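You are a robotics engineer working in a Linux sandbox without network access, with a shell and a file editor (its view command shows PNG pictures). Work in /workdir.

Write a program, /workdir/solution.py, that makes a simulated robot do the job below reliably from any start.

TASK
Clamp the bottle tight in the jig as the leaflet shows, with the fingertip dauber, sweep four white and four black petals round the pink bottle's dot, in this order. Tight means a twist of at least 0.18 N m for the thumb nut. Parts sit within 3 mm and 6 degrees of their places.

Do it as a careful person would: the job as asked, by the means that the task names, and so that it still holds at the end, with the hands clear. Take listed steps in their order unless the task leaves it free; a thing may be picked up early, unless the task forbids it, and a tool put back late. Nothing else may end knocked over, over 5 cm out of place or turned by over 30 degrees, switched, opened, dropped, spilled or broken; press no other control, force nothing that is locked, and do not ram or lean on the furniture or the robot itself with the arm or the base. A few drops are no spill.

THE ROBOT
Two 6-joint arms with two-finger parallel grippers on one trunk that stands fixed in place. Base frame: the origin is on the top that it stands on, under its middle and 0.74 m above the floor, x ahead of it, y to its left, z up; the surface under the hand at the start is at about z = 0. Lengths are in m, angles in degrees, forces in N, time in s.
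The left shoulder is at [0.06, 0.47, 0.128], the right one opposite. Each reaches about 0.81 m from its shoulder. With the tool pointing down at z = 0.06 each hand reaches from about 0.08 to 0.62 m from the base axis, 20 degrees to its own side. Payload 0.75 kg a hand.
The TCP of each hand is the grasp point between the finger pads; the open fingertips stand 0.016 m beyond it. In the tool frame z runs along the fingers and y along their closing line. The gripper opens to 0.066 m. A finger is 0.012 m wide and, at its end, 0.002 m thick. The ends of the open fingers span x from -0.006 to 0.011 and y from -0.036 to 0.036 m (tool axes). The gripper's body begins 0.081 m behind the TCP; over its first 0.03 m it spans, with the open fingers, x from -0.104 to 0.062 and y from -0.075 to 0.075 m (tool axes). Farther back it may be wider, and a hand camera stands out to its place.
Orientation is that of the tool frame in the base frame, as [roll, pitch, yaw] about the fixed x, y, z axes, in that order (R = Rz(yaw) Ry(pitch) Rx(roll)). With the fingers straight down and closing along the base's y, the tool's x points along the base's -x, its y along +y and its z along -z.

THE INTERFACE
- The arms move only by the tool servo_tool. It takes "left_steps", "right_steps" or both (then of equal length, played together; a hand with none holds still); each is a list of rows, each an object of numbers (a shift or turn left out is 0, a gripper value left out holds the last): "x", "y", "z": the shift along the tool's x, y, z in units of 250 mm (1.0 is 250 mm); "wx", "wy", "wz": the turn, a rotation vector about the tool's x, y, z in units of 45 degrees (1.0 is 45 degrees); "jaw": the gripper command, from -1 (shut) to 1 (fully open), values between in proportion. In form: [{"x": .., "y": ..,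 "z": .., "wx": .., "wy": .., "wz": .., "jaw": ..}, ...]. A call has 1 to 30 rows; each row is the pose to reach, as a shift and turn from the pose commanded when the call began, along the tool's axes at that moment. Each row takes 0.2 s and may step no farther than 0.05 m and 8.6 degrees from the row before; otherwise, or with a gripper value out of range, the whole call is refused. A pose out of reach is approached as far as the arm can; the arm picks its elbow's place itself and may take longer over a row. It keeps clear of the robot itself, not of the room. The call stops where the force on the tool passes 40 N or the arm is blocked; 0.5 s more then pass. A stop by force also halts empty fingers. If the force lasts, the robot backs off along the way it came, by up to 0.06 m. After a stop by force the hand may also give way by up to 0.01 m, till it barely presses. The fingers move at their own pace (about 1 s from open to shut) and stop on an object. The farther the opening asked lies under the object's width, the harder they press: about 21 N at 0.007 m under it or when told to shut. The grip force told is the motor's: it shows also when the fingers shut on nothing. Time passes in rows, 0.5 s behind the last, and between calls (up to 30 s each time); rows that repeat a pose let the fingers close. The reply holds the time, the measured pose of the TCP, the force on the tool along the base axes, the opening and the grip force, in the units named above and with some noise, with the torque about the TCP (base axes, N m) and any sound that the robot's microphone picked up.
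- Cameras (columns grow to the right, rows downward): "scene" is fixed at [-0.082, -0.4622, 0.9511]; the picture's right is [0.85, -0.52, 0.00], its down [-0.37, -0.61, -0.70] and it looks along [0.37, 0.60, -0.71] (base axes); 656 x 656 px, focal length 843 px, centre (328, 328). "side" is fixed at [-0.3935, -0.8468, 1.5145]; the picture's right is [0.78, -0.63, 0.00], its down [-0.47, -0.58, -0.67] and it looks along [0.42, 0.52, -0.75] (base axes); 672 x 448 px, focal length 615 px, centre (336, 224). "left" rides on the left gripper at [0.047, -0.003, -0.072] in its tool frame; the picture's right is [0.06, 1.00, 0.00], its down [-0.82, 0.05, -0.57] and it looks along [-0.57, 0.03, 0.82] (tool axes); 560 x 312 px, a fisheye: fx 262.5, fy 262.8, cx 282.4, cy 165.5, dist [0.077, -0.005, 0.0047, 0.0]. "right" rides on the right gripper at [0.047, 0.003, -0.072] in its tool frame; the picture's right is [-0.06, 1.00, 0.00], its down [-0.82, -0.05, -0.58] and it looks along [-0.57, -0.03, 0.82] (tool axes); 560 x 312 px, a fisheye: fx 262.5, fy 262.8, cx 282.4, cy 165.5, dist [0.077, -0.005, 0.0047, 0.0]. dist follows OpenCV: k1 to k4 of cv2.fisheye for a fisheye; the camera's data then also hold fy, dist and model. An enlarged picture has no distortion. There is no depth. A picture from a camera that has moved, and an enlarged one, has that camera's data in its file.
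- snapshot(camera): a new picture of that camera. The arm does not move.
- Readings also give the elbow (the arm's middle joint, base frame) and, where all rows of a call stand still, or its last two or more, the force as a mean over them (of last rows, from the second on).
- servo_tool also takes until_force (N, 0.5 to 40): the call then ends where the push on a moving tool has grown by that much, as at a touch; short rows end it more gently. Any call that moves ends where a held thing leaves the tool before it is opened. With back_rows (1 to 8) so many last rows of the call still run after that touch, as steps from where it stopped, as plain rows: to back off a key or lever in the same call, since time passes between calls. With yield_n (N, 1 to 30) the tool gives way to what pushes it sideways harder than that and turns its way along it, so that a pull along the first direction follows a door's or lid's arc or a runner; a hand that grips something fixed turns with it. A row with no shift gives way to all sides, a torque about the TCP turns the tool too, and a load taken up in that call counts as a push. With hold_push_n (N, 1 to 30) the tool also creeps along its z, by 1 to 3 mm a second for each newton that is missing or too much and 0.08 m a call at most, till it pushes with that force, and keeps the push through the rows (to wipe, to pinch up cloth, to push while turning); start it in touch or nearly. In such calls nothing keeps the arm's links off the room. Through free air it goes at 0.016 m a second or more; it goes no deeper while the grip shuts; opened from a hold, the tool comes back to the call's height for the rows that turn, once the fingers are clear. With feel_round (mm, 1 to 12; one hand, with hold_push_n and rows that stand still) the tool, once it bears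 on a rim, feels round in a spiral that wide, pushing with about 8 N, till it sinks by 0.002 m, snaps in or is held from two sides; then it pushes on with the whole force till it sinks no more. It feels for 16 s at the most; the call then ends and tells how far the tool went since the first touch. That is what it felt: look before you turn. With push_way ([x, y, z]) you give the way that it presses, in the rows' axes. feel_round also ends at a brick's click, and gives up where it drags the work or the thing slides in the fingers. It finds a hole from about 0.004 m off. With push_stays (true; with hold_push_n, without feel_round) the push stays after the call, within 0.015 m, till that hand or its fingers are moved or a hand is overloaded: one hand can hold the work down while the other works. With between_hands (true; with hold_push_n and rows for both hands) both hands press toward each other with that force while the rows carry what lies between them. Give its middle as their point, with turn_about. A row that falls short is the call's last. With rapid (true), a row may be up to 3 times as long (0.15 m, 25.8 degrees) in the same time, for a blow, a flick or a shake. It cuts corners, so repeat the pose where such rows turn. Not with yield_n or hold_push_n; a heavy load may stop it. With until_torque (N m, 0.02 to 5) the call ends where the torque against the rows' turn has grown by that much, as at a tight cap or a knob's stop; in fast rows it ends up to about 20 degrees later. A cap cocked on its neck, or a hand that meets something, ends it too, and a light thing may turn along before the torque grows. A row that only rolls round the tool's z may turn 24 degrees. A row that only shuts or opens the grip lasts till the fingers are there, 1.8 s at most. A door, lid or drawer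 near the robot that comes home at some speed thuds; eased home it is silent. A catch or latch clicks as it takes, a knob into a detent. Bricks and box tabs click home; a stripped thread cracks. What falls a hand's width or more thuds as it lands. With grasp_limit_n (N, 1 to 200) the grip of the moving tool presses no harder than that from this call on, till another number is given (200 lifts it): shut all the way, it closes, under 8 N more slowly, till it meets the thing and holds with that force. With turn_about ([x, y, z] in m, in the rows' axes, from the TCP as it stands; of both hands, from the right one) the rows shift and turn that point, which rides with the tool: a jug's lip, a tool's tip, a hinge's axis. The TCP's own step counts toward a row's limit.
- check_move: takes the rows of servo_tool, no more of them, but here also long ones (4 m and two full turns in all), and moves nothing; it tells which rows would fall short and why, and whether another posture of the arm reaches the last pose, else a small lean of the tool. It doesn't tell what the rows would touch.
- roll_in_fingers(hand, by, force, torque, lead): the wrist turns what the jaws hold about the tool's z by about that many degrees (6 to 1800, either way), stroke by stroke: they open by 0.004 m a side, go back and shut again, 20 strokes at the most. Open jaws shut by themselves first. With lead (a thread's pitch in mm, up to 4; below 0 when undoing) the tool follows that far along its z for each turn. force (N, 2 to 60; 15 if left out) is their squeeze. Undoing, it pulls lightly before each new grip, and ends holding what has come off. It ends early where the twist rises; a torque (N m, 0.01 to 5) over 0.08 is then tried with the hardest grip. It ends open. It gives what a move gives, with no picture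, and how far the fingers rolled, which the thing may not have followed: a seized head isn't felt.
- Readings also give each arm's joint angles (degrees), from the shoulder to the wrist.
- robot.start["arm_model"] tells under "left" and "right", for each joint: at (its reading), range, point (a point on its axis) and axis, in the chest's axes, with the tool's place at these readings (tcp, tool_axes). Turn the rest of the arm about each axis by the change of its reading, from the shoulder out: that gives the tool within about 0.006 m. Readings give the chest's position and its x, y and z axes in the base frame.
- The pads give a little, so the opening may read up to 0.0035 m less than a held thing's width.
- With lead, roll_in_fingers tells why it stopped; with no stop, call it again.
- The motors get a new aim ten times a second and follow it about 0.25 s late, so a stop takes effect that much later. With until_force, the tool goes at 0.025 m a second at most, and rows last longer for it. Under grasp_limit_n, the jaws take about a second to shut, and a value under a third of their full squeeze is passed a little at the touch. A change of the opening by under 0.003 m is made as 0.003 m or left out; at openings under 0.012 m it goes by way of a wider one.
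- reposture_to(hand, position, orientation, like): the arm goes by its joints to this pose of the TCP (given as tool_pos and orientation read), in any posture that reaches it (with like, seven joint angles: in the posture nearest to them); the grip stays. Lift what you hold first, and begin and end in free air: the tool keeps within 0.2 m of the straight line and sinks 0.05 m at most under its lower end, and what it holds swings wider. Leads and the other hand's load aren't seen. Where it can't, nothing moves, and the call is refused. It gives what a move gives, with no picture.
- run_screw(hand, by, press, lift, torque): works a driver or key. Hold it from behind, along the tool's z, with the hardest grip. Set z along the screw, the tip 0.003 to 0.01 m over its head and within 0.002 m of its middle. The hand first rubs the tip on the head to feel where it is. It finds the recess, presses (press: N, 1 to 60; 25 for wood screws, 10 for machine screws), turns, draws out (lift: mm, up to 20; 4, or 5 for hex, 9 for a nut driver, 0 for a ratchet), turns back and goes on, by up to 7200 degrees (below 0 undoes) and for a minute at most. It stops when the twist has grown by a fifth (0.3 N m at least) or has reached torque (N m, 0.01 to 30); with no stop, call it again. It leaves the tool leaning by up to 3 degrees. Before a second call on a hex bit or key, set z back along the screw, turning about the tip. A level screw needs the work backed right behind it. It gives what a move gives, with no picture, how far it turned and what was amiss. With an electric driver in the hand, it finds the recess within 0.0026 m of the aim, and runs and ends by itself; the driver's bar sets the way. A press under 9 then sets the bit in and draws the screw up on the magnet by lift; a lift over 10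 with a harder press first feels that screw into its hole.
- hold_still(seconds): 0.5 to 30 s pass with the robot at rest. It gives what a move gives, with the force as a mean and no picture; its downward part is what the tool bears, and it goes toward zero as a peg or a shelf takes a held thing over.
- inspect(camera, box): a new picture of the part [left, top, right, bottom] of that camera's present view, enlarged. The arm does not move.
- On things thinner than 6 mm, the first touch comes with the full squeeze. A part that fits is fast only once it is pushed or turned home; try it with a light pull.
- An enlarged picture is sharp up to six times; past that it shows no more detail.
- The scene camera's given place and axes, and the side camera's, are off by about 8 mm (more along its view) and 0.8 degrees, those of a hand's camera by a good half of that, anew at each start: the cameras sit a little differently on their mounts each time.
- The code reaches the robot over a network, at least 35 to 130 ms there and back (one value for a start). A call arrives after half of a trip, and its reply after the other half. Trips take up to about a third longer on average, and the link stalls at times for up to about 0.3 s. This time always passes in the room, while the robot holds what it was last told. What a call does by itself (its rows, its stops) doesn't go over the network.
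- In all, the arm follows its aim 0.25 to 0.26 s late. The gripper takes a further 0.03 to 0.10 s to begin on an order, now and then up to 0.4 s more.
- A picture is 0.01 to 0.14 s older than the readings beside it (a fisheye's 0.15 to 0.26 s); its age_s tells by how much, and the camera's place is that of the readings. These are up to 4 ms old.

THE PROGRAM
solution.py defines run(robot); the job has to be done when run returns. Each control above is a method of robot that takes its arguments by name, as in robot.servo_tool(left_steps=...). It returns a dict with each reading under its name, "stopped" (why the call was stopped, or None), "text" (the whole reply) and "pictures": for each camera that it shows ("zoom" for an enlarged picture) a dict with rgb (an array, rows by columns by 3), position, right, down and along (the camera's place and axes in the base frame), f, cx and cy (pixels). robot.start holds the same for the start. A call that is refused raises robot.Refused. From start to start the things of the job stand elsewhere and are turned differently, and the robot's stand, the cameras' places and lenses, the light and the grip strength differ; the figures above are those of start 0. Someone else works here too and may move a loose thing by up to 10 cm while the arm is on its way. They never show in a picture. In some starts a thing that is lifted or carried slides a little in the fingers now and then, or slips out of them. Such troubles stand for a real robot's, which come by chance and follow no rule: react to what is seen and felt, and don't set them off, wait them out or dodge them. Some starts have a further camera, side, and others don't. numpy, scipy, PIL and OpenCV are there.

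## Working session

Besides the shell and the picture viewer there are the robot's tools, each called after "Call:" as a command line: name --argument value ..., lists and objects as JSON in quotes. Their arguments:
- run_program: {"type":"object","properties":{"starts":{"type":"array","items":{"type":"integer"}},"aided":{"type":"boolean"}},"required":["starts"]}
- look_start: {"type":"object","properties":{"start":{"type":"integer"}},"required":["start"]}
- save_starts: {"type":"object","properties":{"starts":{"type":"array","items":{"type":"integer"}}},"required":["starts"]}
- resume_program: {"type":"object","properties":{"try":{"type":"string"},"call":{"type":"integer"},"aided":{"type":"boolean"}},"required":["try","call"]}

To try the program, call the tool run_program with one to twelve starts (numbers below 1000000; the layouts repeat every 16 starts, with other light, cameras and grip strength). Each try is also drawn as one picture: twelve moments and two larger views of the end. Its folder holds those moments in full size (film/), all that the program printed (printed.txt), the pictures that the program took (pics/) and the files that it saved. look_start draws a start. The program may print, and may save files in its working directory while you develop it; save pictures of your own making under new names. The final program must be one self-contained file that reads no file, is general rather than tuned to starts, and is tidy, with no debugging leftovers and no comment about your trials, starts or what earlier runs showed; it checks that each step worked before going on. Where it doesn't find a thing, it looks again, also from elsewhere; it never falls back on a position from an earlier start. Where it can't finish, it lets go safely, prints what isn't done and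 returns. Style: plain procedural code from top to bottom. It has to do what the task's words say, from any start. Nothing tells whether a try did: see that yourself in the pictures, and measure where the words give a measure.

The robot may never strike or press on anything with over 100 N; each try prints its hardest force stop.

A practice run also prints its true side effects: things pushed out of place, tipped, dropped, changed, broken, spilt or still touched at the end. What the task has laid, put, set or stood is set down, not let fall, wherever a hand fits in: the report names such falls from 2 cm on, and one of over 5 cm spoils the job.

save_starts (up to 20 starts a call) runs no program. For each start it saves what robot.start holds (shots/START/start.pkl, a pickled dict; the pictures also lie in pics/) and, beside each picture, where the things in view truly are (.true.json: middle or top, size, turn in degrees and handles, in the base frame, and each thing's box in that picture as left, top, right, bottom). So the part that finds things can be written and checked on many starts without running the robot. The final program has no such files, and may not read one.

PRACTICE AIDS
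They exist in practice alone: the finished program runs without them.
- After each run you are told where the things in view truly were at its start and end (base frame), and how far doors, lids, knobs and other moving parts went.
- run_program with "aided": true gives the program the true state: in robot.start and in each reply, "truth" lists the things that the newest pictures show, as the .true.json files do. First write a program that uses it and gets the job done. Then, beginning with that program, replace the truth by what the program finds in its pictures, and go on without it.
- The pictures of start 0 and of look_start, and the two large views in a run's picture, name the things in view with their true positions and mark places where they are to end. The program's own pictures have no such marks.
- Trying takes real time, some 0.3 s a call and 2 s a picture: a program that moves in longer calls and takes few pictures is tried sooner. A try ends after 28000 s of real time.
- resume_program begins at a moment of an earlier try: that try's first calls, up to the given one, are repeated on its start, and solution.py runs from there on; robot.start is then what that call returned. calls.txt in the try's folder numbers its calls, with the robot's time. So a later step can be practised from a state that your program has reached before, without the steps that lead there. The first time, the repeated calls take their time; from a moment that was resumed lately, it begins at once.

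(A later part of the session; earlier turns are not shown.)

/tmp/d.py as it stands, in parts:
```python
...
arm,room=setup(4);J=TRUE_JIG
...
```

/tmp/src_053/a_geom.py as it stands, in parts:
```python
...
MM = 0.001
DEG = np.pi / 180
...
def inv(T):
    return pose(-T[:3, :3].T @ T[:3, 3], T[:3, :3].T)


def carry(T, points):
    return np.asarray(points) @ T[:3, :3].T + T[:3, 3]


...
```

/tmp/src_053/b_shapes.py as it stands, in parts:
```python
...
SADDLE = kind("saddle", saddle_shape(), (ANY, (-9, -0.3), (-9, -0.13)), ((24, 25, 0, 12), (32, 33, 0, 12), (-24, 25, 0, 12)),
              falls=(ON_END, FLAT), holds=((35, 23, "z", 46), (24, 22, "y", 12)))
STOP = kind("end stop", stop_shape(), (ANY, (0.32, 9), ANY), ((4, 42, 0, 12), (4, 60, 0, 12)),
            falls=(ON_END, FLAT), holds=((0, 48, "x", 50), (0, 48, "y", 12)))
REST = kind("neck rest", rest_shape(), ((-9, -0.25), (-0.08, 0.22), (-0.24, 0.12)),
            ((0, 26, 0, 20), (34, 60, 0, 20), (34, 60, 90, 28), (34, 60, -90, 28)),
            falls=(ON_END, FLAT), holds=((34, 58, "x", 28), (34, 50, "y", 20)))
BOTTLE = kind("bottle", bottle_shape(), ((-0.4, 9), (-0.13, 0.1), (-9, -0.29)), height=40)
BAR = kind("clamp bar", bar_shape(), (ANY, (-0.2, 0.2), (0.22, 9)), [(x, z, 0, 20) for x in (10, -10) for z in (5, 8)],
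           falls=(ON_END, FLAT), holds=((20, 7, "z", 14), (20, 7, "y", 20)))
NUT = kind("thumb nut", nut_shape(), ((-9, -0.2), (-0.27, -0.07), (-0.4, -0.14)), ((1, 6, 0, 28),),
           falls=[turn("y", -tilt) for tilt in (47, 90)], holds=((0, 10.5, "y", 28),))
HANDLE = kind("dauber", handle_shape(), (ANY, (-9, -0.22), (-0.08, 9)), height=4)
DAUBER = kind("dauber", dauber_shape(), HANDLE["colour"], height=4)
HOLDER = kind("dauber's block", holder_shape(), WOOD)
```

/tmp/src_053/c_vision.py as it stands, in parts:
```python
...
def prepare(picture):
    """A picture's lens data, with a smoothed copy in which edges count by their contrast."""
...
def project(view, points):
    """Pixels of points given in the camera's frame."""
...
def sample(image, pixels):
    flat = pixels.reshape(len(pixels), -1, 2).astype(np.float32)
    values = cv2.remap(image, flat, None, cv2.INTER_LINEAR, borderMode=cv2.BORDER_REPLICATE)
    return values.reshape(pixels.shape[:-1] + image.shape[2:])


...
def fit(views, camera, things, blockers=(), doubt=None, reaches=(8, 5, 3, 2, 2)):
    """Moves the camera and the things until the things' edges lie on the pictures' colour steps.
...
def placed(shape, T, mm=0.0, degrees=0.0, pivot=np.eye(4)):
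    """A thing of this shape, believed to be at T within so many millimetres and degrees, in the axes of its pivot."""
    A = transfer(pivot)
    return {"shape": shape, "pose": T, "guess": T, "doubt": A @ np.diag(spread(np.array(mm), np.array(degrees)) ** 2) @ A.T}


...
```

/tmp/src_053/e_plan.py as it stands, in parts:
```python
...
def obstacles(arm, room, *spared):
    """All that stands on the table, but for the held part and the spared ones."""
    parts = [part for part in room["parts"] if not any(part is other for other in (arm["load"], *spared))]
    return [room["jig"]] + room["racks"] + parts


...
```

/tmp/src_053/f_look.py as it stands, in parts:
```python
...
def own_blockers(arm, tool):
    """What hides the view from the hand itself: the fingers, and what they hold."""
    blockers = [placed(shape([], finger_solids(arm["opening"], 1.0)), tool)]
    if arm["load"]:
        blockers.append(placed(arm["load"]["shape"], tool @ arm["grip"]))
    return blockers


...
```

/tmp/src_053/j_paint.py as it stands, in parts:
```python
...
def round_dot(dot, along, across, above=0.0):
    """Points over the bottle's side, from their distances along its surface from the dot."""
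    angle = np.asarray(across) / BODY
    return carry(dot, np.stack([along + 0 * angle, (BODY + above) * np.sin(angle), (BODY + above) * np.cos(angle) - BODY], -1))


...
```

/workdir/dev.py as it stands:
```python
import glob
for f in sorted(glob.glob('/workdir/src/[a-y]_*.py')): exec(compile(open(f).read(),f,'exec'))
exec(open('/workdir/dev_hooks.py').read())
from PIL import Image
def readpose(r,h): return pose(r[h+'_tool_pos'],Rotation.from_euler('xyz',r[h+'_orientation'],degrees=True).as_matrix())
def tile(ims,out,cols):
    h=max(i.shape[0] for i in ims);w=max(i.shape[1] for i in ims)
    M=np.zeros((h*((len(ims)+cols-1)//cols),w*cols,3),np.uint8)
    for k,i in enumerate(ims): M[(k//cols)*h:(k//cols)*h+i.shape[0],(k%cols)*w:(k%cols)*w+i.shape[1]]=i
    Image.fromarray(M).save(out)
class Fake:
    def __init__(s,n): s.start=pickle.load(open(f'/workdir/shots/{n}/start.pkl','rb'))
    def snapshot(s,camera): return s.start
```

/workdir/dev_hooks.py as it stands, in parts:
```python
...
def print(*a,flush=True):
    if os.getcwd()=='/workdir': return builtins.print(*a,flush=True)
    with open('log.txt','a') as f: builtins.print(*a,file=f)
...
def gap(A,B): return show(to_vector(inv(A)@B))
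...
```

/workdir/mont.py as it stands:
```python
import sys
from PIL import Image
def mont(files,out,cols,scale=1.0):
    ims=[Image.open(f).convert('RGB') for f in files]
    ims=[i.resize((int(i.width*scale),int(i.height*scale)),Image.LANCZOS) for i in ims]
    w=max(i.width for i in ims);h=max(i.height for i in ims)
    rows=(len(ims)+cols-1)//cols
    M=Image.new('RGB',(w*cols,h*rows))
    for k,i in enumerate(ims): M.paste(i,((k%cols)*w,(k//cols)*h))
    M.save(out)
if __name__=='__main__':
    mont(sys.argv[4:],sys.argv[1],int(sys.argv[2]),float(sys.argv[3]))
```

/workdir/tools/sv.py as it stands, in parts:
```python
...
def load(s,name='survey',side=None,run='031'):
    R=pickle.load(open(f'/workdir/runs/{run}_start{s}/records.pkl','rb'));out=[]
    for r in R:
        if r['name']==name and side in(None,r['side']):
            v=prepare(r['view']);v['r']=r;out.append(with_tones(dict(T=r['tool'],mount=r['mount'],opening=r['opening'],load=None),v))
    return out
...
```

Call:
run_program --starts '[0]' --aided true

```text
start 0: the program ran to its end; ended at 0 s after 3 calls; force stops 0; side effects: none; picture: runs/054_start0/film.png
truly, at the start (base frame, m): bottle saddle middle [0.499, 0.213, 0.023], turned 6.0 degrees; end stop middle [0.43, 0.485, 0.043], turned -90.0 degrees; bottle saddle middle [0.304, 0.399, 0.023], turned 152.0 degrees; end stop middle [0.43, 0.385, 0.043], turned -90.0 degrees; neck rest middle [0.177, 0.31, 0.037], turned -140.0 degrees; clamp bar middle [0.203, 0.471, 0.007], turned 158.0 degrees; pink bottle middle [0.43, 0.1, 0.04], turned 0.0 degrees; thumb nut middle [0.361, 0.246, 0.009], turned -58.0 degrees; thumb nut middle [0.463, 0.581, 0.009], turned -14.0 degrees; fingertip dauber middle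 [0.432, -0.125, 0.05], turned -90.0 degrees; drying rack middle [0.28, -0.285, 0.014], turned -90.0 degrees; resin palette middle [0.445, -0.273, 0.008], turned 82.0 degrees; drying rack leaflet middle [0.624, -0.335, 0.133], turned -90.0 degrees
truly, at the end (base frame, m): bottle saddle middle [0.499, 0.213, 0.023], turned 6.0 degrees; end stop middle [0.43, 0.485, 0.043], turned -90.0 degrees; bottle saddle middle [0.304, 0.399, 0.023], turned 152.0 degrees; end stop middle [0.43, 0.385, 0.043], turned -90.0 degrees; neck rest middle [0.177, 0.31, 0.037], turned -140.0 degrees; clamp bar middle [0.203, 0.471, 0.007], turned 158.0 degrees; pink bottle middle [0.43, 0.1, 0.04], turned 0.0 degrees; thumb nut middle [0.361, 0.246, 0.009], turned -58.0 degrees; thumb nut middle [0.463, 0.581, 0.009], turned -14.0 degrees; fingertip dauber middle [0.432, -0.125, 0.05], turned -90.0 degrees; drying rack middle [0.28, -0.285, 0.014], turned -90.0 degrees; resin palette middle [0.445, -0.273, 0.008], turned 82.0 degrees; drying rack leaflet middle [0.624, -0.335, 0.133], turned -90.0 degrees
```

```bash
cd /workdir && python3 mont.py /tmp/m.png 3 0.8 runs/054_start0/z_*.png
```

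```text
(no output)
```

View /tmp/m.png

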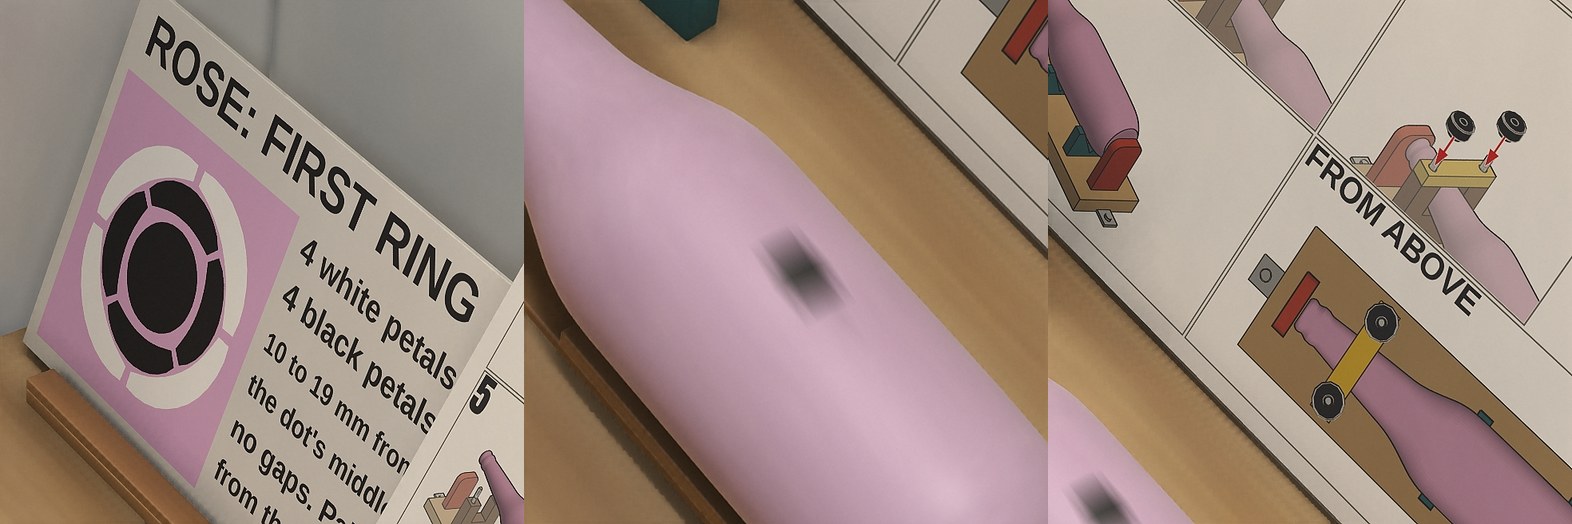

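```bash
cd /workdir && cat > /tmp/t14.py <<'E'
import sys
exec(open('/workdir/dev.py').read())
from scipy.ndimage import gaussian_filter1d as gf
for d in sys.argv[1:]:
    R=[r for r in pickle.load(open(d+'/records.pkl','rb')) if r['name'] in 'wd']
    dot=R[-1]['dot'];out=[]
    for r in R:
        v=r['view'];cam=r['tool']@r['mount']
        s=np.arange(-10,12,.1)
        a,b=np.meshgrid(np.arange(-3,3,.3)*MM,s*MM)
        im=sample(v['rgb'].astype(np.float32),project(v,carry(inv(cam),round_dot(dot,b,a)))).mean(-1).mean(1)
        # V fit
        best=min((np.linalg.lstsq(np.c_[s*0+1,(s-c).clip(0),(c-s).clip(0)][abs(s-c)<7],im[abs(s-c)<7],rcond=None)[1][0],c) for c in np.arange(-3,5,.1))
        out.append(best[1])
    print(d[-7:],np.array(out).round(1))
E
python3 /tmp/t14.py runs/053_start*
```

```text
start28 [ 0.2 -0.1  0.2 -0.1  0.1  0.6 -0.1  0.3  0.5  0.8  1.1  1.   0.2  1.   0.9  1.5  1.3  1.6  1.8]
start29 [ 0.3  0.3 -0.2 -0.3  0.2  0.1 -0.3 -0.5  0.6  0.4  0.  -0.4  0.7  0.8  0.7  0.3  0.7]
start30 [0.1 0.1 0.4 0.3 2.7 3.  0.4 0.3 2.6 2.7 1.2 0.9 2.4 2.1 2.7 2.7 3.2 3.2 3.2]
start31 [0.4 0.2 0.8 0.6 1.  0.9 0.6 0.8 0.2 0.5 0.8 1.1 0.8 0.7 1.3 1.6 1.6 1.7 1.9]
start32 [0.4 0.5 0.  0.1 0.5 0.4 0.7 0.8 0.5 0.7 0.9 0.8 0.7 0.3 0.9 0.8 1.3 1.4 1.6]
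start33 [0.5 0.5 0.8 0.5 1.2 0.9 1.1 0.8 1.2 1.  1.  1.1 1.8 1.3 1.6 1.6 1.6]
start34 [ 0.4  0.2  1.1  1.6  3.1  3.3  1.4  1.5  3.1  3.1  2.4  2.8  2.5  3.   3.3  3.2 -3.  -3.  -3. ]
start35 [ 0.2  0.6  0.   0.4  0.6  0.5 -0.2  0.5  0.5  0.7  0.3 -0.1  1.   0.9  1.5  1.4  1.4]
start36 [0.4 0.2 0.4 0.5 2.4 2.2 1.7 1.8 1.8 1.6 2.  2.  2.  2.1 2.1 2.  2.2 2.6 2.8 2.9 2.9]
start37 [0.1 0.1 0.8 0.6 1.5 1.4 0.6 1.  0.8 0.6 1.5 1.2 0.9 0.9 1.2 1.4 2.  2.1 2.6]
start38 [ 0.3  0.5  0.8  0.2  0.7  0.9 -0.3 -0.2  1.2  1.1  0.9  0.6  1.2  1.7  1.5  1.3  1.8]
start39 [ 0.2 -0.5  0.8  0.8  2.8  2.9  2.9  2.9  2.5  2.1  2.3  2.5  2.4  3.   3.   2.7 -3. ]
```

```bash
cd /workdir && python3 /tmp/t14.py $(for d in runs/046_start*; do [ -f $d/records.pkl ] && echo $d; done) 2>&1 | cut -c1-150; grep -h 'bottle off' runs/053_start{30,34,36,39}/log.txt | cut -c1-80; awk '/^=====/{p=($2==22 || $2==23)} p' runs/053_start34/log.txt | grep -v '^ *\[k\|located' | cut -c1-130 | tail -50
```

```text
start16 [-0.1  0.6  0.7  0.8  0.4  0.4  0.6  0.5  0.2  0.8  0.6  0.8  1.3  1.6  1.1  1.8  1.4]
start17 [0.2 0.5 1.8 1.5 3.1 3.  1.8 2.9 2.6 2.7 2.2 2.1 2.4 2.  3.  2.6 3.2 3.  3.5]
start18 [ 0.2  1.4  0.1  0.3  0.9  0.5 -0.2 -0.1  0.8  0.5  0.3  1.   0.6  1.2  1.1  1.1  1.4]
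start19 [ 0.5 -0.2  0.8  0.1 -0.1  0.  -0.1 -0.1  0.2  0.4 -0.2  0.4  0.6  0.9  0.7  1.2  1. ]
start20 [0.3 0.9 1.  1.5 0.9 0.8 0.6 0.8 1.6 1.3 0.7 1.2 1.3 0.7 2.2 1.6 2.4]
start21 [0.1 0.4 0.4 0.2 1.2 1.2 1.2 1.3 1.5 1.5 1.5 1.8 1.5 1.4 2.6 1.8 1.5]
start22 [ 0.2  0.3  0.2  0.6  0.1  0.6  0.2  0.   0.2  0.2  0.1 -0.3  0.4  0.3  0.9  0.6  1.8]
start24 [0.5 0.2 0.6 0.1 0.5 0.9 0.4 0.4 0.6 0.7 0.2 0.5 1.3 1.2 1.2 1.6 1.4]
start25 [0.1 0.6 0.7 1.4 2.  2.1 1.6 1.7 2.1 2.2 2.  1.9 1.8 2.6 2.8 2.3 2.4]
start27 [ 0.4  0.6  0.1  0.5  0.2  0.7  0.  -0.2  0.5 -0.1 -0.7 -0.7  0.3  0.2  0.  -0.1  0.5]
bottle off [-1.91  0.71  0.58 -0.   -0.17 -0.22] {True: 0.0035, False: 0.0}
bottle off [ 0.35  0.22  0.16  0.   -0.02 -0.22] {True: 0.0035, False: 0.0}
bottle off [-3.5   0.47  0.38  0.   -0.07  0.24] {True: 0.0035, False: 0.0}
bottle off [-0.05  0.29  0.36  0.   -0.07 -0.04] {True: 0.0035, False: 0.0}
bottle off [-2.19  1.17  0.22  0.   -0.07 -0.31] {True: 0.0035, False: 0.0}
bottle off [-0.49  1.04  0.12 -0.   -0.06 -0.19] {True: 0.0035, False: 0.0}
bottle off [-2.44  0.91  0.06 -0.   -0.05 -0.07] {True: 0.0035, False: 0.0}
bottle off [ 0.47  1.15 -0.   -0.   -0.   -0.28] {True: 0.0035, False: 0.0}
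  r 17.1 a 142 h -2.0 extra [0.48 0.48 0.  ] lead [ 0.56 -0.84 -0.76]
  r 16.3 a 135 h -1.4 extra [0.32 0.31 0.  ] lead [ 0.18 -2.33 -2.32]
  r 15.8 a 129 h -1.7 extra [ 0.35 -0.03  0.  ] lead [ 0.53 -2.96 -2.32]
  r 16.3 a 119 h -1.6 extra [0.36 0.04 0.  ] lead [ 0.53 -2.2  -2.09]
  r 16.6 a 111 h -1.9 extra [0.29 0.06 0.  ] lead [ 0.1  -0.91 -1.75]
  r 15.8 a 102 h -1.7 extra [ 0.43 -0.13  0.  ] lead [ 0.4  -0.18 -2.21]
  r 15.6 a 94 h -1.7 extra [ 0.59 -0.45  0.  ] lead [ 0.64 -1.05 -2.38]
  r 16.2 a 84 h -1.8 extra [ 0.87 -0.44  0.  ] lead [ 1.05 -0.24 -2.07]
load match 0.95 of 126 [-0.04  0.01  0.04  0.02  0.21 -0.01]
load match 0.95 of 128 [ 0.  0. -0. -0.  0.  0.]
jig match 0.87 of 99 [-0.25  0.17  0.05 -0.18 -0.05 -0.07]
petal change [0.23 0.26 0.15 0.1 ] [-0.11 -0.13 -0.08 -0.05]
===== 23 paint_petal white 15.8 5 -95 1.25 attempt 0 call 950 t 1225.7
load match 0.94 of 127 [-0.01 -0.01 -0.15 -0.01  0.17  0.01]
load match 0.94 of 127 [ 0.    0.   -0.01 -0.    0.01  0.  ]
jig match 0.00 of 0 [-0.  0. -0.  0. -0.  0.]
    paints [(0.109, array([ 451.5, -287.6]), array([ 438.5, -239.6]))]
leads [-2.93 -2.42 -3.42 -3.   -3.42]
   down [0.61 0.47 4.21] [-0.61 -0.48 -0.8 ]
   down [0.98 0.8  3.44] [-0.98 -0.81 -1.25]
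   down [2.06 1.72 3.08] [-2.07 -1.73 -3.68]
dip [2.06 1.72 3.08]
load match 0.94 of 125 [ 0.09  0.    0.12  0.02 -0.17 -0.01]
load match 0.94 of 125 [-0.   -0.    0.02  0.   -0.02 -0.  ]
jig match 0.90 of 103 [-0.12  0.06 -0.09 -0.24  0.01 -0.06]
tip 0.07952537 -0.17970812
leads [-12.37 -10.46 -11.39 -11.97 -13.05]
   down [-0.16  0.32  2.21] [ 0.16 -0.32  0.3 ]
   down [-0.19  0.14  0.96] [ 0.19 -0.13 -0.75]
   down [-0.09  0.44 -0.32] [ 0.09 -0.44 -0.72]
   down [ 0.22  1.41 -0.36] [-0.22 -1.4  -1.96]
   down [ 0.31  1.5  -0.35] [-0.31 -1.49 -4.02]
  r 17.1 a 1 h -0.5 extra [0.29 0.66 0.  ] lead [ 1.41  7.09 -2.44]
  r 16.1 a -8 h -0.4 extra [0.44 0.62 0.  ] lead [ 1.32  5.72 -2.57]
  r 16.2 a -14 h 0.1 extra [0.59 0.83 0.  ] lead [ 1.43  5.69 -3.03]
  r 16.3 a -18 h 0.0 extra [0.74 1.39 0.  ] lead [ 1.67  6.43 -3.21]
  r 16.3 a -18 h 0.0 extra [0.91 2.31 0.  ] lead [ 1.93  7.67 -3.42]
  r 16.1 a -19 h 0.1 extra [0.99 3.23 0.  ] lead [ 1.9   8.56 -3.51]
  r 15.7 a -43 h -0.2 extra [0.62 1.37 0.  ] lead [ 0.81  2.52 -1.94]
  r 16.3 a -53 h 0.2 extra [0.65 0.95 0.  ] lead [ 1.64  3.   -3.01]
  r 16.4 a -58 h 0.4 extra [1.1  1.02 0.  ] lead [ 2.99  2.63 -3.61]
  r 15.9 a -62 h 0.1 extra [1.42 1.32 0.  ] lead [ 3.22  2.62 -3.64]
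  r 14.8 a -71 h 0.3 extra [1.08 1.54 0.  ] lead [ 1.79  3.05 -4.03]
  r 16.8 a -82 h 1.5 extra [1.16 0.8  0.  ] lead [ 2.4   1.39 -3.93]
  r 16.3 a -92 h 0.3 extra [0.96 0.47 0.  ] lead [ 2.33 -2.83 -2.58]
  r 16.1 a -100 h -0.2 extra [1.02 0.4  0.  ] lead [ 2.78 -2.7  -2.47]
load match 0.95 of 126 [-0.08  0.    0.08  0.05 -0.31 -0.02]
load match 0.95 of 126 [ 0. -0. -0.  0. -0. -0.]
jig match 0.91 of 94 [-0.21  0.29 -0.09 -0.16 -0.05 -0.07]
petal change [0.32 0.08 0.13 0.16] [-0.1  -0.04 -0.08 -0.11]
```

```bash
cd /workdir && cat > /tmp/t15.py <<'E'
import sys
exec(open('/workdir/dev.py').read())
R=[r for r in pickle.load(open(sys.argv[1]+'/records.pkl','rb')) if r['name'] in 'wd']
tile([cv2.resize(R[k]['view']['rgb'],None,fx=1.4,fy=1.4,interpolation=cv2.INTER_CUBIC) for k in (0,3,4,-1)],'/tmp/m.png',2)
E
python3 /tmp/t15.py runs/053_start34; cat src/c_vision.py | sed -n '1,282p' | grep -n '^def \|"""' | cut -c1-170
```

```text
4:def prepare(picture):
5:    """A picture's lens data, with a smoothed copy in which edges count by their contrast."""
14:def project(view, points):
15:    """Pixels of points given in the camera's frame."""
26:def rays(view, pixels):
27:    """Unit directions of pixels in the camera's frame."""
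37:def on_level(view, camera, pixels, z):
38:    """Where the rays through these pixels meet the level plane at height z."""
43:def in_frame(view, pixels, margin=3):
48:def sample(image, pixels):
54:def hidden(eye, points, things):
55:    """Which points lie behind a solid of these things, seen from the eye."""
71:def outline(thing, eye):
72:    """Points and directions, in the thing's frame, of its edges and of its round parts' contours."""
88:def traces(view, relative, edges):
89:    """Pixels and unit normals of edge points; relative is their thing's pose in the camera's frame."""
96:def visible_edges(view, camera, thing, blockers):
106:def tinted(colours, tint):
107:    """How surely, from 0 to 1, these logarithmic colours are of a tint."""
111:def nearest_steps(view, pixels, normals, reach, tint=None):
112:    """For each point, the distance along its normal to the likeliest colour step, and its strength.
115:    """
133:def edge_rates(view, relative, edges, normals):
134:    """How far the edge points move along their normals as their thing shifts and turns in its own frame."""
142:def transfer(T):
143:    """Carries a small shift and turn from the frame at T to the frame that T is given in."""
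150:def fit(views, camera, things, blockers=(), doubt=None, reaches=(8, 5, 3, 2, 2)):
151:    """Moves the camera and the things until the things' edges lie on the pictures' colour steps.
156:    """
202:def edge_maps(view, slack):
203:    """For eight edge directions, how strong an edge of that direction lies within slack pixels."""
215:def agreement(view, maps, relatives, edges):
216:    """Mean edge strength under a thing's edges, for many poses of it in the camera's frame."""
226:def scatter(T, covariance, count, rng):
227:    """Poses drawn at random round T, with this covariance in T's own frame."""
234:def climb(first, covariance, merit, count):
235:    """The pose of the highest merit round a first one, by ever narrower random tries; merit gets them and a slack."""
244:def search(view, camera, thing, blockers, covariance, count=2500):
245:    """The pose of a thing that suits the picture's edges best, within a covariance round its pose."""
259:def placed(shape, T, mm=0.0, degrees=0.0, pivot=np.eye(4)):
260:    """A thing of this shape, believed to be at T within so many millimetres and degrees, in the axes of its pivot."""
265:def locate(view, camera, guesses, blockers):
266:    """Searches a picture for a thing within ever wider doubts, until it is plainly found.
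269:    """
```

View /tmp/m.png

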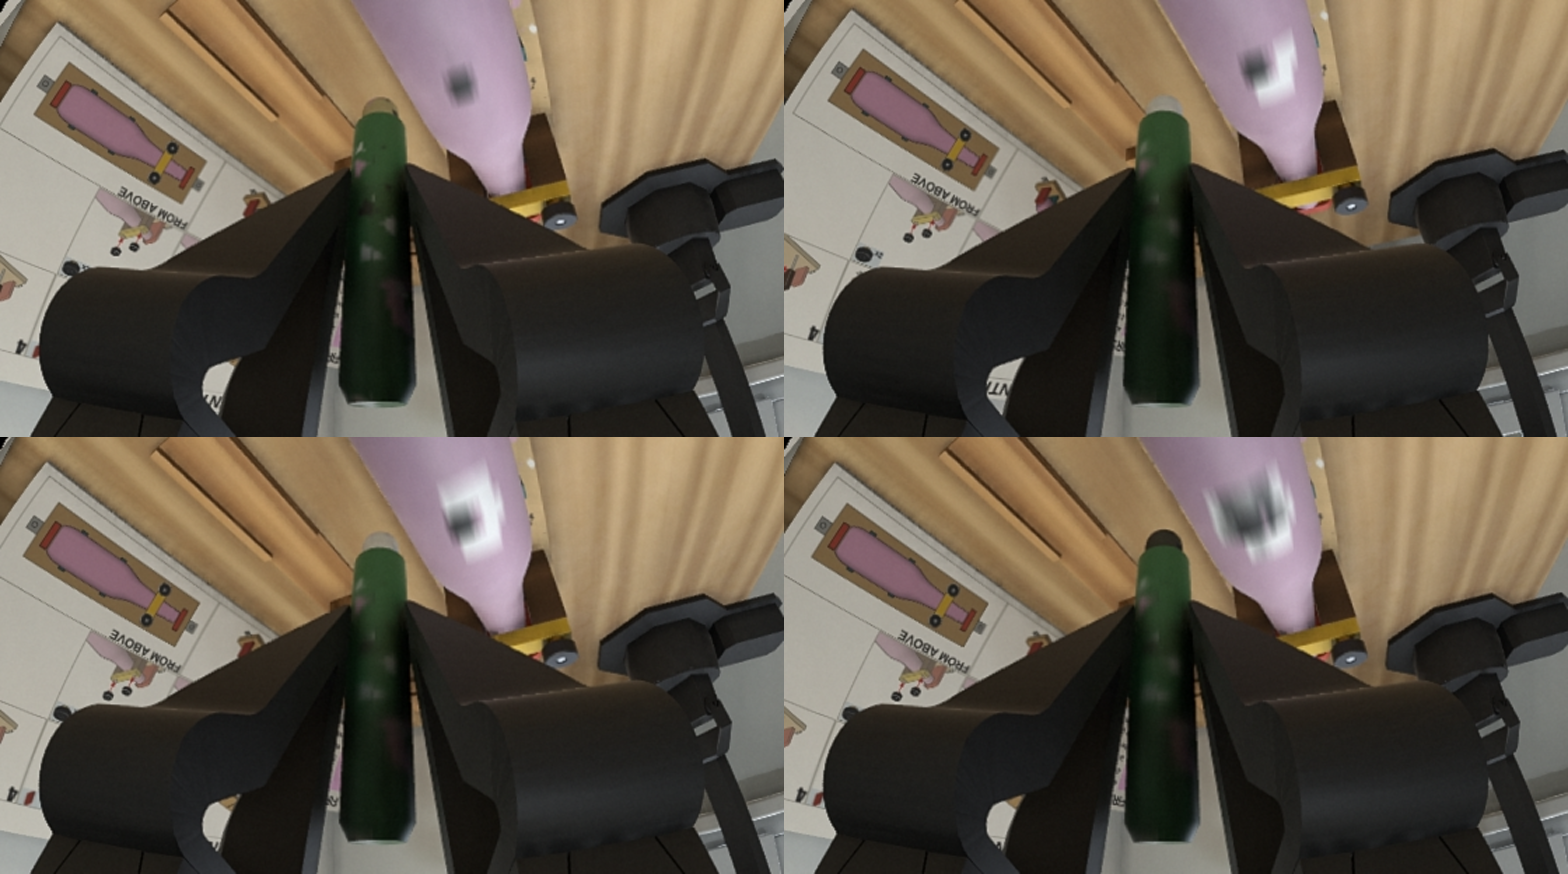

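```bash
cd /workdir && sed -n '150,200p;259,282p' src/c_vision.py; cat > /tmp/t16.py <<'E'
import sys
exec(open('/workdir/dev.py').read())
debug=lambda *a:None
kinds={(k['name'],len(k['skin'])):k for k in(SADDLE,STOP,REST,BOTTLE,BAR,NUT,HOLDER,HANDLE,DAUBER)}
for d in sys.argv[1:]:
    R=[r for r in pickle.load(open(d+'/records.pkl','rb')) if r['name'] in 'wd']
    st=pickle.load(open(sorted(glob.glob(d+'/state_*.pkl'))[-4],'rb'));room=st['room']
    for p in room['parts']: p['kind']=kinds[p['kind']['name'],len(p['kind']['skin'])];p['shape']=p['kind']['shape']
    bottle=[p for p in room['parts'] if p['kind'] is BOTTLE][0];dauber=[p for p in room['parts'] if p['kind'] is DAUBER][0]
    out=[]
    for r in R:
        v=prepare(r['view']);cam=r['tool']@r['mount']
        arm=dict(opening=r['opening'],load=dauber,grip=r['grip'])
        bl=own_blockers(arm,r['tool'])+obstacles(arm,room,bottle)
        b=placed(BOTTLE['shape'],bottle['pose'],np.array([3,1,1]),0.3)
        fit([v],cam,[b],bl,reaches=(4,3,2,2))
        out.append(np.r_[gap(bottle['pose'],b['pose'])[:3],b['match'],b['count']])
    out=np.array(out)
    print(d[-7:],-(out[:,0]-out[0,0]).round(1),'first',out[0],'min match',out[:,3].min().round(2))
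    print('     y',(out[:,1]-out[0,1]).round(1));print('     z',(out[:,2]-out[0,2]).round(1))
E
python3 /tmp/t16.py runs/053_start*
```

```text
def fit(views, camera, things, blockers=(), doubt=None, reaches=(8, 5, 3, 2, 2)):
    """Moves the camera and the things until the things' edges lie on the pictures' colour steps.

    The views share one camera. doubt is the covariance of its pose (None: it is fixed); a thing's
    "doubt" tells how far it may be from its "guess". Each thing gets a new "pose", its "match"
    (the share of its edges that were found) and their "count". Returns the camera's pose.
    """
    first, size = camera, 6 * (len(things) + 1)
    finest = min(view["f"] for view in views)
    for reach in reaches:
        found = []
        for view in views:
            span = min(reach * (view["f"] / finest if reach > 2 else 1), 30)
            for k, thing in enumerate(things):
                edges = visible_edges(view, camera, thing, list(things) + list(blockers))
                if len(edges):
                    pixels, normals = traces(view, inv(camera) @ thing["pose"], edges)
                    offsets, strength = nearest_steps(view, pixels, normals, span, thing["shape"]["tint"])
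                    crowding = np.minimum(1, view["f"] / 400) if len(views) > 1 else 1
                    found.append((view, k, edges, normals, pixels + offsets[:, None] * normals,
                                  crowding * np.clip((strength - 0.04) / 0.15, 0, 1), span))
        for _ in range(3):
            H, g = np.zeros((size, size)), np.zeros(size)
            H[:6, :6] = np.linalg.inv(np.eye(6) * 1e-14 + (0 if doubt is None else doubt))
            g[:6] = -H[:6, :6] @ to_vector(inv(first) @ camera)
            for k, thing in enumerate(things):
                own = slice(6 * k + 6, 6 * k + 12)
                H[own, own] = np.linalg.inv(np.eye(6) * 1e-14 + thing["doubt"])
                g[own] = -H[own, own] @ to_vector(inv(thing["guess"]) @ thing["pose"])
                thing["count"], thing["hits"] = 0, 0
            for view, k, edges, normals, targets, trust, span in found:
                relative = inv(camera) @ things[k]["pose"]
                miss = ((targets - project(view, carry(relative, edges[:, :3]))) * normals).sum(1)
                scale = max(0.35 * span, 0.7)
                weight = trust / (1 + (miss / scale) ** 2) ** 2 / (2 * scale) ** 2
                J = np.zeros((len(edges), size))
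                J[:, 6 * k + 6:6 * k + 12] = edge_rates(view, relative, edges, normals)
                J[:, :6] = -J[:, 6 * k + 6:6 * k + 12] @ transfer(inv(relative))
                H += J.T @ (J * weight[:, None])
                g += J.T @ (weight * miss)
                things[k]["count"] += len(edges)
                things[k]["hits"] += ((trust > 0.1) & (np.abs(miss) < 1.2 + 0.0008 * view["f"])).sum()
            step = np.linalg.solve(H, g)
            camera = camera @ from_vector(step[:6])
            for k, thing in enumerate(things):
                thing["pose"] = thing["pose"] @ from_vector(step[6 * k + 6:6 * k + 12])
    for thing in things:
        thing["match"] = thing["hits"] / max(thing["count"], 1)
    views[0]["doubt"] = np.linalg.inv(H)[:6, :6]
    return camera

def placed(shape, T, mm=0.0, degrees=0.0, pivot=np.eye(4)):
    """A thing of this shape, believed to be at T within so many millimetres and degrees, in the axes of its pivot."""
    A = transfer(pivot)
    return {"shape": shape, "pose": T, "guess": T, "doubt": A @ np.diag(spread(np.array(mm), np.array(degrees)) ** 2) @ A.T}


def locate(view, camera, guesses, blockers):
    """Searches a picture for a thing within ever wider doubts, until it is plainly found.

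    Each guess is the thing with one such doubt. Returns the one whose fit explains the most edges.
    """
    best, most = guesses[0], 0
    for thing in guesses:
        wide = np.trace(thing["doubt"][3:, 3:]) > (9 * DEG) ** 2 or np.trace(thing["doubt"][:3, :3]) > (15 * MM) ** 2
        thing["pose"] = search(view, camera, thing, blockers, thing["doubt"], 4000 if wide else 1000)
        fit([view], camera, [thing], blockers, reaches=(4, 3, 2, 2))
        if thing["count"] <= 20:
            thing["match"] = 0.0
        elif 2 * thing["hits"] - thing["count"] > 1.1 * most:
            best, most = thing, 2 * thing["hits"] - thing["count"]
        if len(guesses) > 1 and guesses[0]["match"] <= 0.87: debug("      located %.2f of %d" % (thing["match"], thing["count"]))  # debug
        if best["match"] > 0.87:
            break
    return best
start28 [-0.  -0.4 -1.  -0.9 -0.8 -0.  -0.9 -0.4 -0.  -0.1  0.1  0.1 -0.5  0.6 -0.1  0.1 -0.3  0.2  0.5] first [ -2.67  -0.7    0.65   0.9  165.  ] min match 0.84
     y [ 0.  -0.  -0.4 -0.2 -0.3 -0.2 -0.1  0.  -0.1  0.  -0.3 -0.  -0.4 -0.2 -0.1  0.1  0.   0.1 -0.1]
     z [ 0.   0.   0.1 -0.   0.1  0.1  0.   0.2 -0.   0.3  0.1  0.1  0.2  0.3  0.1  0.2  0.5  0.2  0.4]
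start29 [-0.   0.8 -0.6 -1.2 -0.  -0.2 -0.6 -0.7  0.4 -0.4 -0.1 -0.3  0.3  0.2  0.5  0.3  0.2] first [ -1.42  -0.62   1.16   0.99 177.  ] min match 0.87
     y [ 0.   0.  -0.2 -0.2 -0.1 -0.1 -0.1 -0.1 -0.1 -0.1 -0.4 -0.3 -0.1  0.  -0.1  0.1 -0.1]
     z [ 0.  -0.3 -0.1 -0.1 -0.1 -0.2 -0.1  0.  -0.   0.   0.   0.  -0.1 -0.3  0.1 -0.2 -0.1]
start30 [-0.  -0.4 -0.6 -0.4  0.9  1.1 -0.3 -0.3  1.   1.5  0.4  0.4  1.2  1.4  1.   1.5  1.3  1.8  1.5] first [ -1.86   0.43   0.75   0.84 197.  ] min match 0.78
     y [ 0.  -0.1 -0.2 -0.3 -0.3 -0.2 -0.2 -0.1 -0.3 -0.3 -0.5 -0.5 -1.  -0.9 -0.8 -0.8 -0.6 -0.5 -0.6]
     z [0.  0.  0.3 0.1 0.3 0.3 0.1 0.  0.4 0.  0.2 0.2 0.5 0.2 0.5 0.1 0.5 0.  0.4]
start31 [-0.   0.8  0.4  1.   0.5  0.8  0.5  1.3  0.   0.9  0.4  0.7  0.4  1.8  0.4  1.5  1.9  1.9  1.9] first [ -0.89   0.66   1.49   0.97 194.  ] min match 0.76
     y [ 0.  -0.1 -0.1 -0.3  0.1  0.  -0.1 -0.2 -0.1 -0.2 -0.2 -0.2 -0.5 -0.7 -0.1 -0.3 -0.3 -0.3 -0.3]
     z [ 0.  -0.7 -0.1 -0.9  0.1 -0.1 -0.3 -0.7 -0.  -0.6  0.   0.   0.1 -0.8  0.3 -0.6 -0.8 -0.8 -0.5]
start32 [-0.  -0.1 -0.8  0.6  0.8 -0.2 -0.   1.4 -0.1 -0.   0.3  0.3  1.5  1.4 -0.  -0.2  0.4  0.3  0.4] first [ -1.02   0.18   1.2    0.99 194.  ] min match 0.78
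     y [ 0.   0.2  0.1 -0.1 -0.   0.3  0.3  0.   0.5  0.5  0.3  0.3 -0.   0.   0.6  0.7  0.7  0.8  0.8]
     z [ 0.   0.2  0.2 -0.6 -0.5  0.3  0.5 -0.7  0.4  0.5  0.4  0.1 -0.5 -0.7  0.4  0.4  0.2  0.5  0.6]
start33 [-0.  -0.3 -0.1  0.   0.7  0.3  0.7  1.   0.5  0.8  1.1  1.1  0.5  0.6  0.7  0.6  0.9] first [ -0.81   0.31   1.2    0.96 193.  ] min match 0.82
     y [ 0.   0.  -0.2 -0.3 -0.4 -0.3 -0.4 -0.4 -0.1 -0.2 -0.4 -0.4  0.  -0.2  0.1  0.1 -0.1]
     z [ 0.   0.2  0.1 -0.2 -0.3 -0.  -0.3 -0.7 -0.1 -0.2 -0.5 -0.4  0.2 -0.2 -0.   0.1  0. ]
start34 [-0.  -1.  -0.9  0.2  1.2  0.5  0.1 -0.4  1.4  0.3  0.4  1.8  0.4  1.9  0.7  1.7  1.2  1.5  1. ] first [ -2.07  -0.2    0.33   0.99 187.  ] min match 0.81
     y [ 0.   0.6  0.3  0.1  0.1  0.3  0.2  0.4  0.   0.4 -0.3 -0.4 -0.6 -0.6 -0.3 -0.4 -0.  -0.2 -0. ]
     z [0.  1.2 1.1 0.6 0.7 1.4 0.7 1.2 0.8 1.4 1.2 0.4 1.3 0.5 1.2 0.3 1.1 0.9 1.4]
start35 [-0.   0.5 -0.1  0.1  0.6  0.3 -0.3  0.5  0.4  0.4  0.5 -0.   0.5  0.4  0.9  1.1  1.3] first [ -1.69  -0.34   0.83   1.   160.  ] min match 0.89
     y [ 0.  -0.1 -0.3 -0.2 -0.3 -0.2 -0.3 -0.2 -0.2 -0.2 -0.6 -0.5 -0.3 -0.3 -0.2 -0.2 -0.3]
     z [ 0.   0.  -0.2  0.2 -0.1  0.1 -0.   0.1  0.1  0.2  0.   0.  -0.1 -0.   0.   0.1 -0.1]
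start36 [-0.   0.8 -0.6 -0.2  0.8  0.6  0.8  1.6  0.5  1.6  0.8  0.9  1.9  0.9  2.   2.   1.9  0.8  0.9  2.4  2.5] first [ -1.15  -0.42   1.08   0.92 196.  ] min match 0.81
     y [ 0.  -0.1 -0.  -0.1 -0.1  0.  -0.3 -0.2 -0.1 -0.3 -0.2 -0.2 -0.6 -0.3 -0.8 -0.8 -0.7 -0.3 -0.3 -0.5 -0.5]
     z [ 0.  -0.4  0.4  0.3  0.6  0.6  0.2 -0.3  0.4 -0.5  0.4  0.3 -0.3  0.6 -0.3 -0.3 -0.4  0.7  0.6 -0.4 -0.3]
start37 [-0.  -0.3  0.1 -0.5  0.5  0.4  0.2 -0.2  0.8 -0.1  0.9  0.7 -0.   0.7  0.7  1.   1.   1.   1.7] first [ -0.83  -0.18   0.9    0.97 194.  ] min match 0.91
     y [ 0.   0.1 -0.2 -0.1 -0.3 -0.2 -0.2  0.  -0.2  0.1 -0.1  0.1 -0.  -0.1  0.1  0.1  0.1  0.2  0. ]
     z [ 0.   0.2 -0.1  0.3  0.2  0.3  0.   0.6 -0.6  0.2 -0.3 -0.   0.6  0.  -0.2 -0.2  0.1  0.1 -0.2]
start38 [-0.   0.4  0.2  0.2  0.4  0.3 -0.  -0.1  0.9  1.   0.9  1.1  0.8  1.1  0.9  1.5  1.3] first [ -1.76  -0.07   0.6    0.98 150.  ] min match 0.72
     y [ 0.   0.2 -0.2 -0.  -0.1  0.2 -0.2  0.1 -0.2  0.  -0.8 -0.4 -0.6 -0.4 -0.2 -0.2 -0.3]
     z [ 0.   0.1  0.1 -0.2 -0.   0.3 -0.3 -0.1 -0.   0.1 -0.   0.1  0.1  0.1  0.3  0.1  0.2]
start39 [-0.  -0.8 -0.5 -0.2  1.   1.3  1.3  1.7  0.6  0.7  0.5  1.4  0.6  1.4  1.2  1.1  1.9] first [ -2.34  -0.76   0.72   0.8  161.  ] min match 0.77
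     y [ 0.   0.1 -0.2 -0.  -0.5 -0.2 -0.3 -0.2 -0.1 -0.2 -0.4 -0.3 -0.3 -0.2 -0.3 -0.2 -0.4]
     z [ 0.  -0.1  0.4  0.2  0.3  0.7  0.6  0.3  0.7  0.3  0.6  0.4  0.5  0.3  0.3  0.2  0.5]
```

```bash
cd /workdir && cat > /tmp/t17.py <<'E'
import sys,re
exec(open('/workdir/dev.py').read())
rows=[]
for d in sys.argv[1:]:
    R=[r for r in pickle.load(open(d+'/records.pkl','rb')) if r['name']=='w']
    P=[]
    for blk in open(d+'/log.txt').read().split('=====')[1:]:
        p=[(float(a),float(b)) for a,b in re.findall(r'  r ([\d.]+) a (-?\d+)',blk)]
        if p: P.append(np.array(p))
    U=[]
    for r in R:
        v=r['view'];cam=r['tool']@r['mount'];dot=r['dot']
        a,b=np.meshgrid(np.arange(-25,25,.32)*MM,np.arange(-34,34,.32)*MM)
        px=project(v,carry(inv(cam),round_dot(dot,-b,-a)))
        im=np.log(sample(v['rgb'].astype(np.float32),px)+10);U.append(im)
    ims=[]
    for a,b,p in zip(U[0::2],U[1::2],P):
        df=b-a;df-=np.median(df[[0,1,2,-3,-2,-1]].reshape(-1,3),0)
        im=np.clip(128+350*df,0,255).astype(np.uint8).copy()
        for rr,an in p: cv2.circle(im,(int((25-rr*np.sin(an*DEG))/.32),int((34-rr*np.cos(an*DEG))/.32)),2,(255,0,0),-1)
        cv2.circle(im,(78,106),2,(0,200,0),-1)
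        ims.append(im)
    rows.append(np.hstack(ims+[ims[0]*0]*(10-len(ims))))
cv2.imwrite('/tmp/m.png',np.vstack(rows)[...,::-1])
E
python3 /tmp/t17.py runs/053_start{28,29,31,32,35,36}
```

```text
(no output)
```

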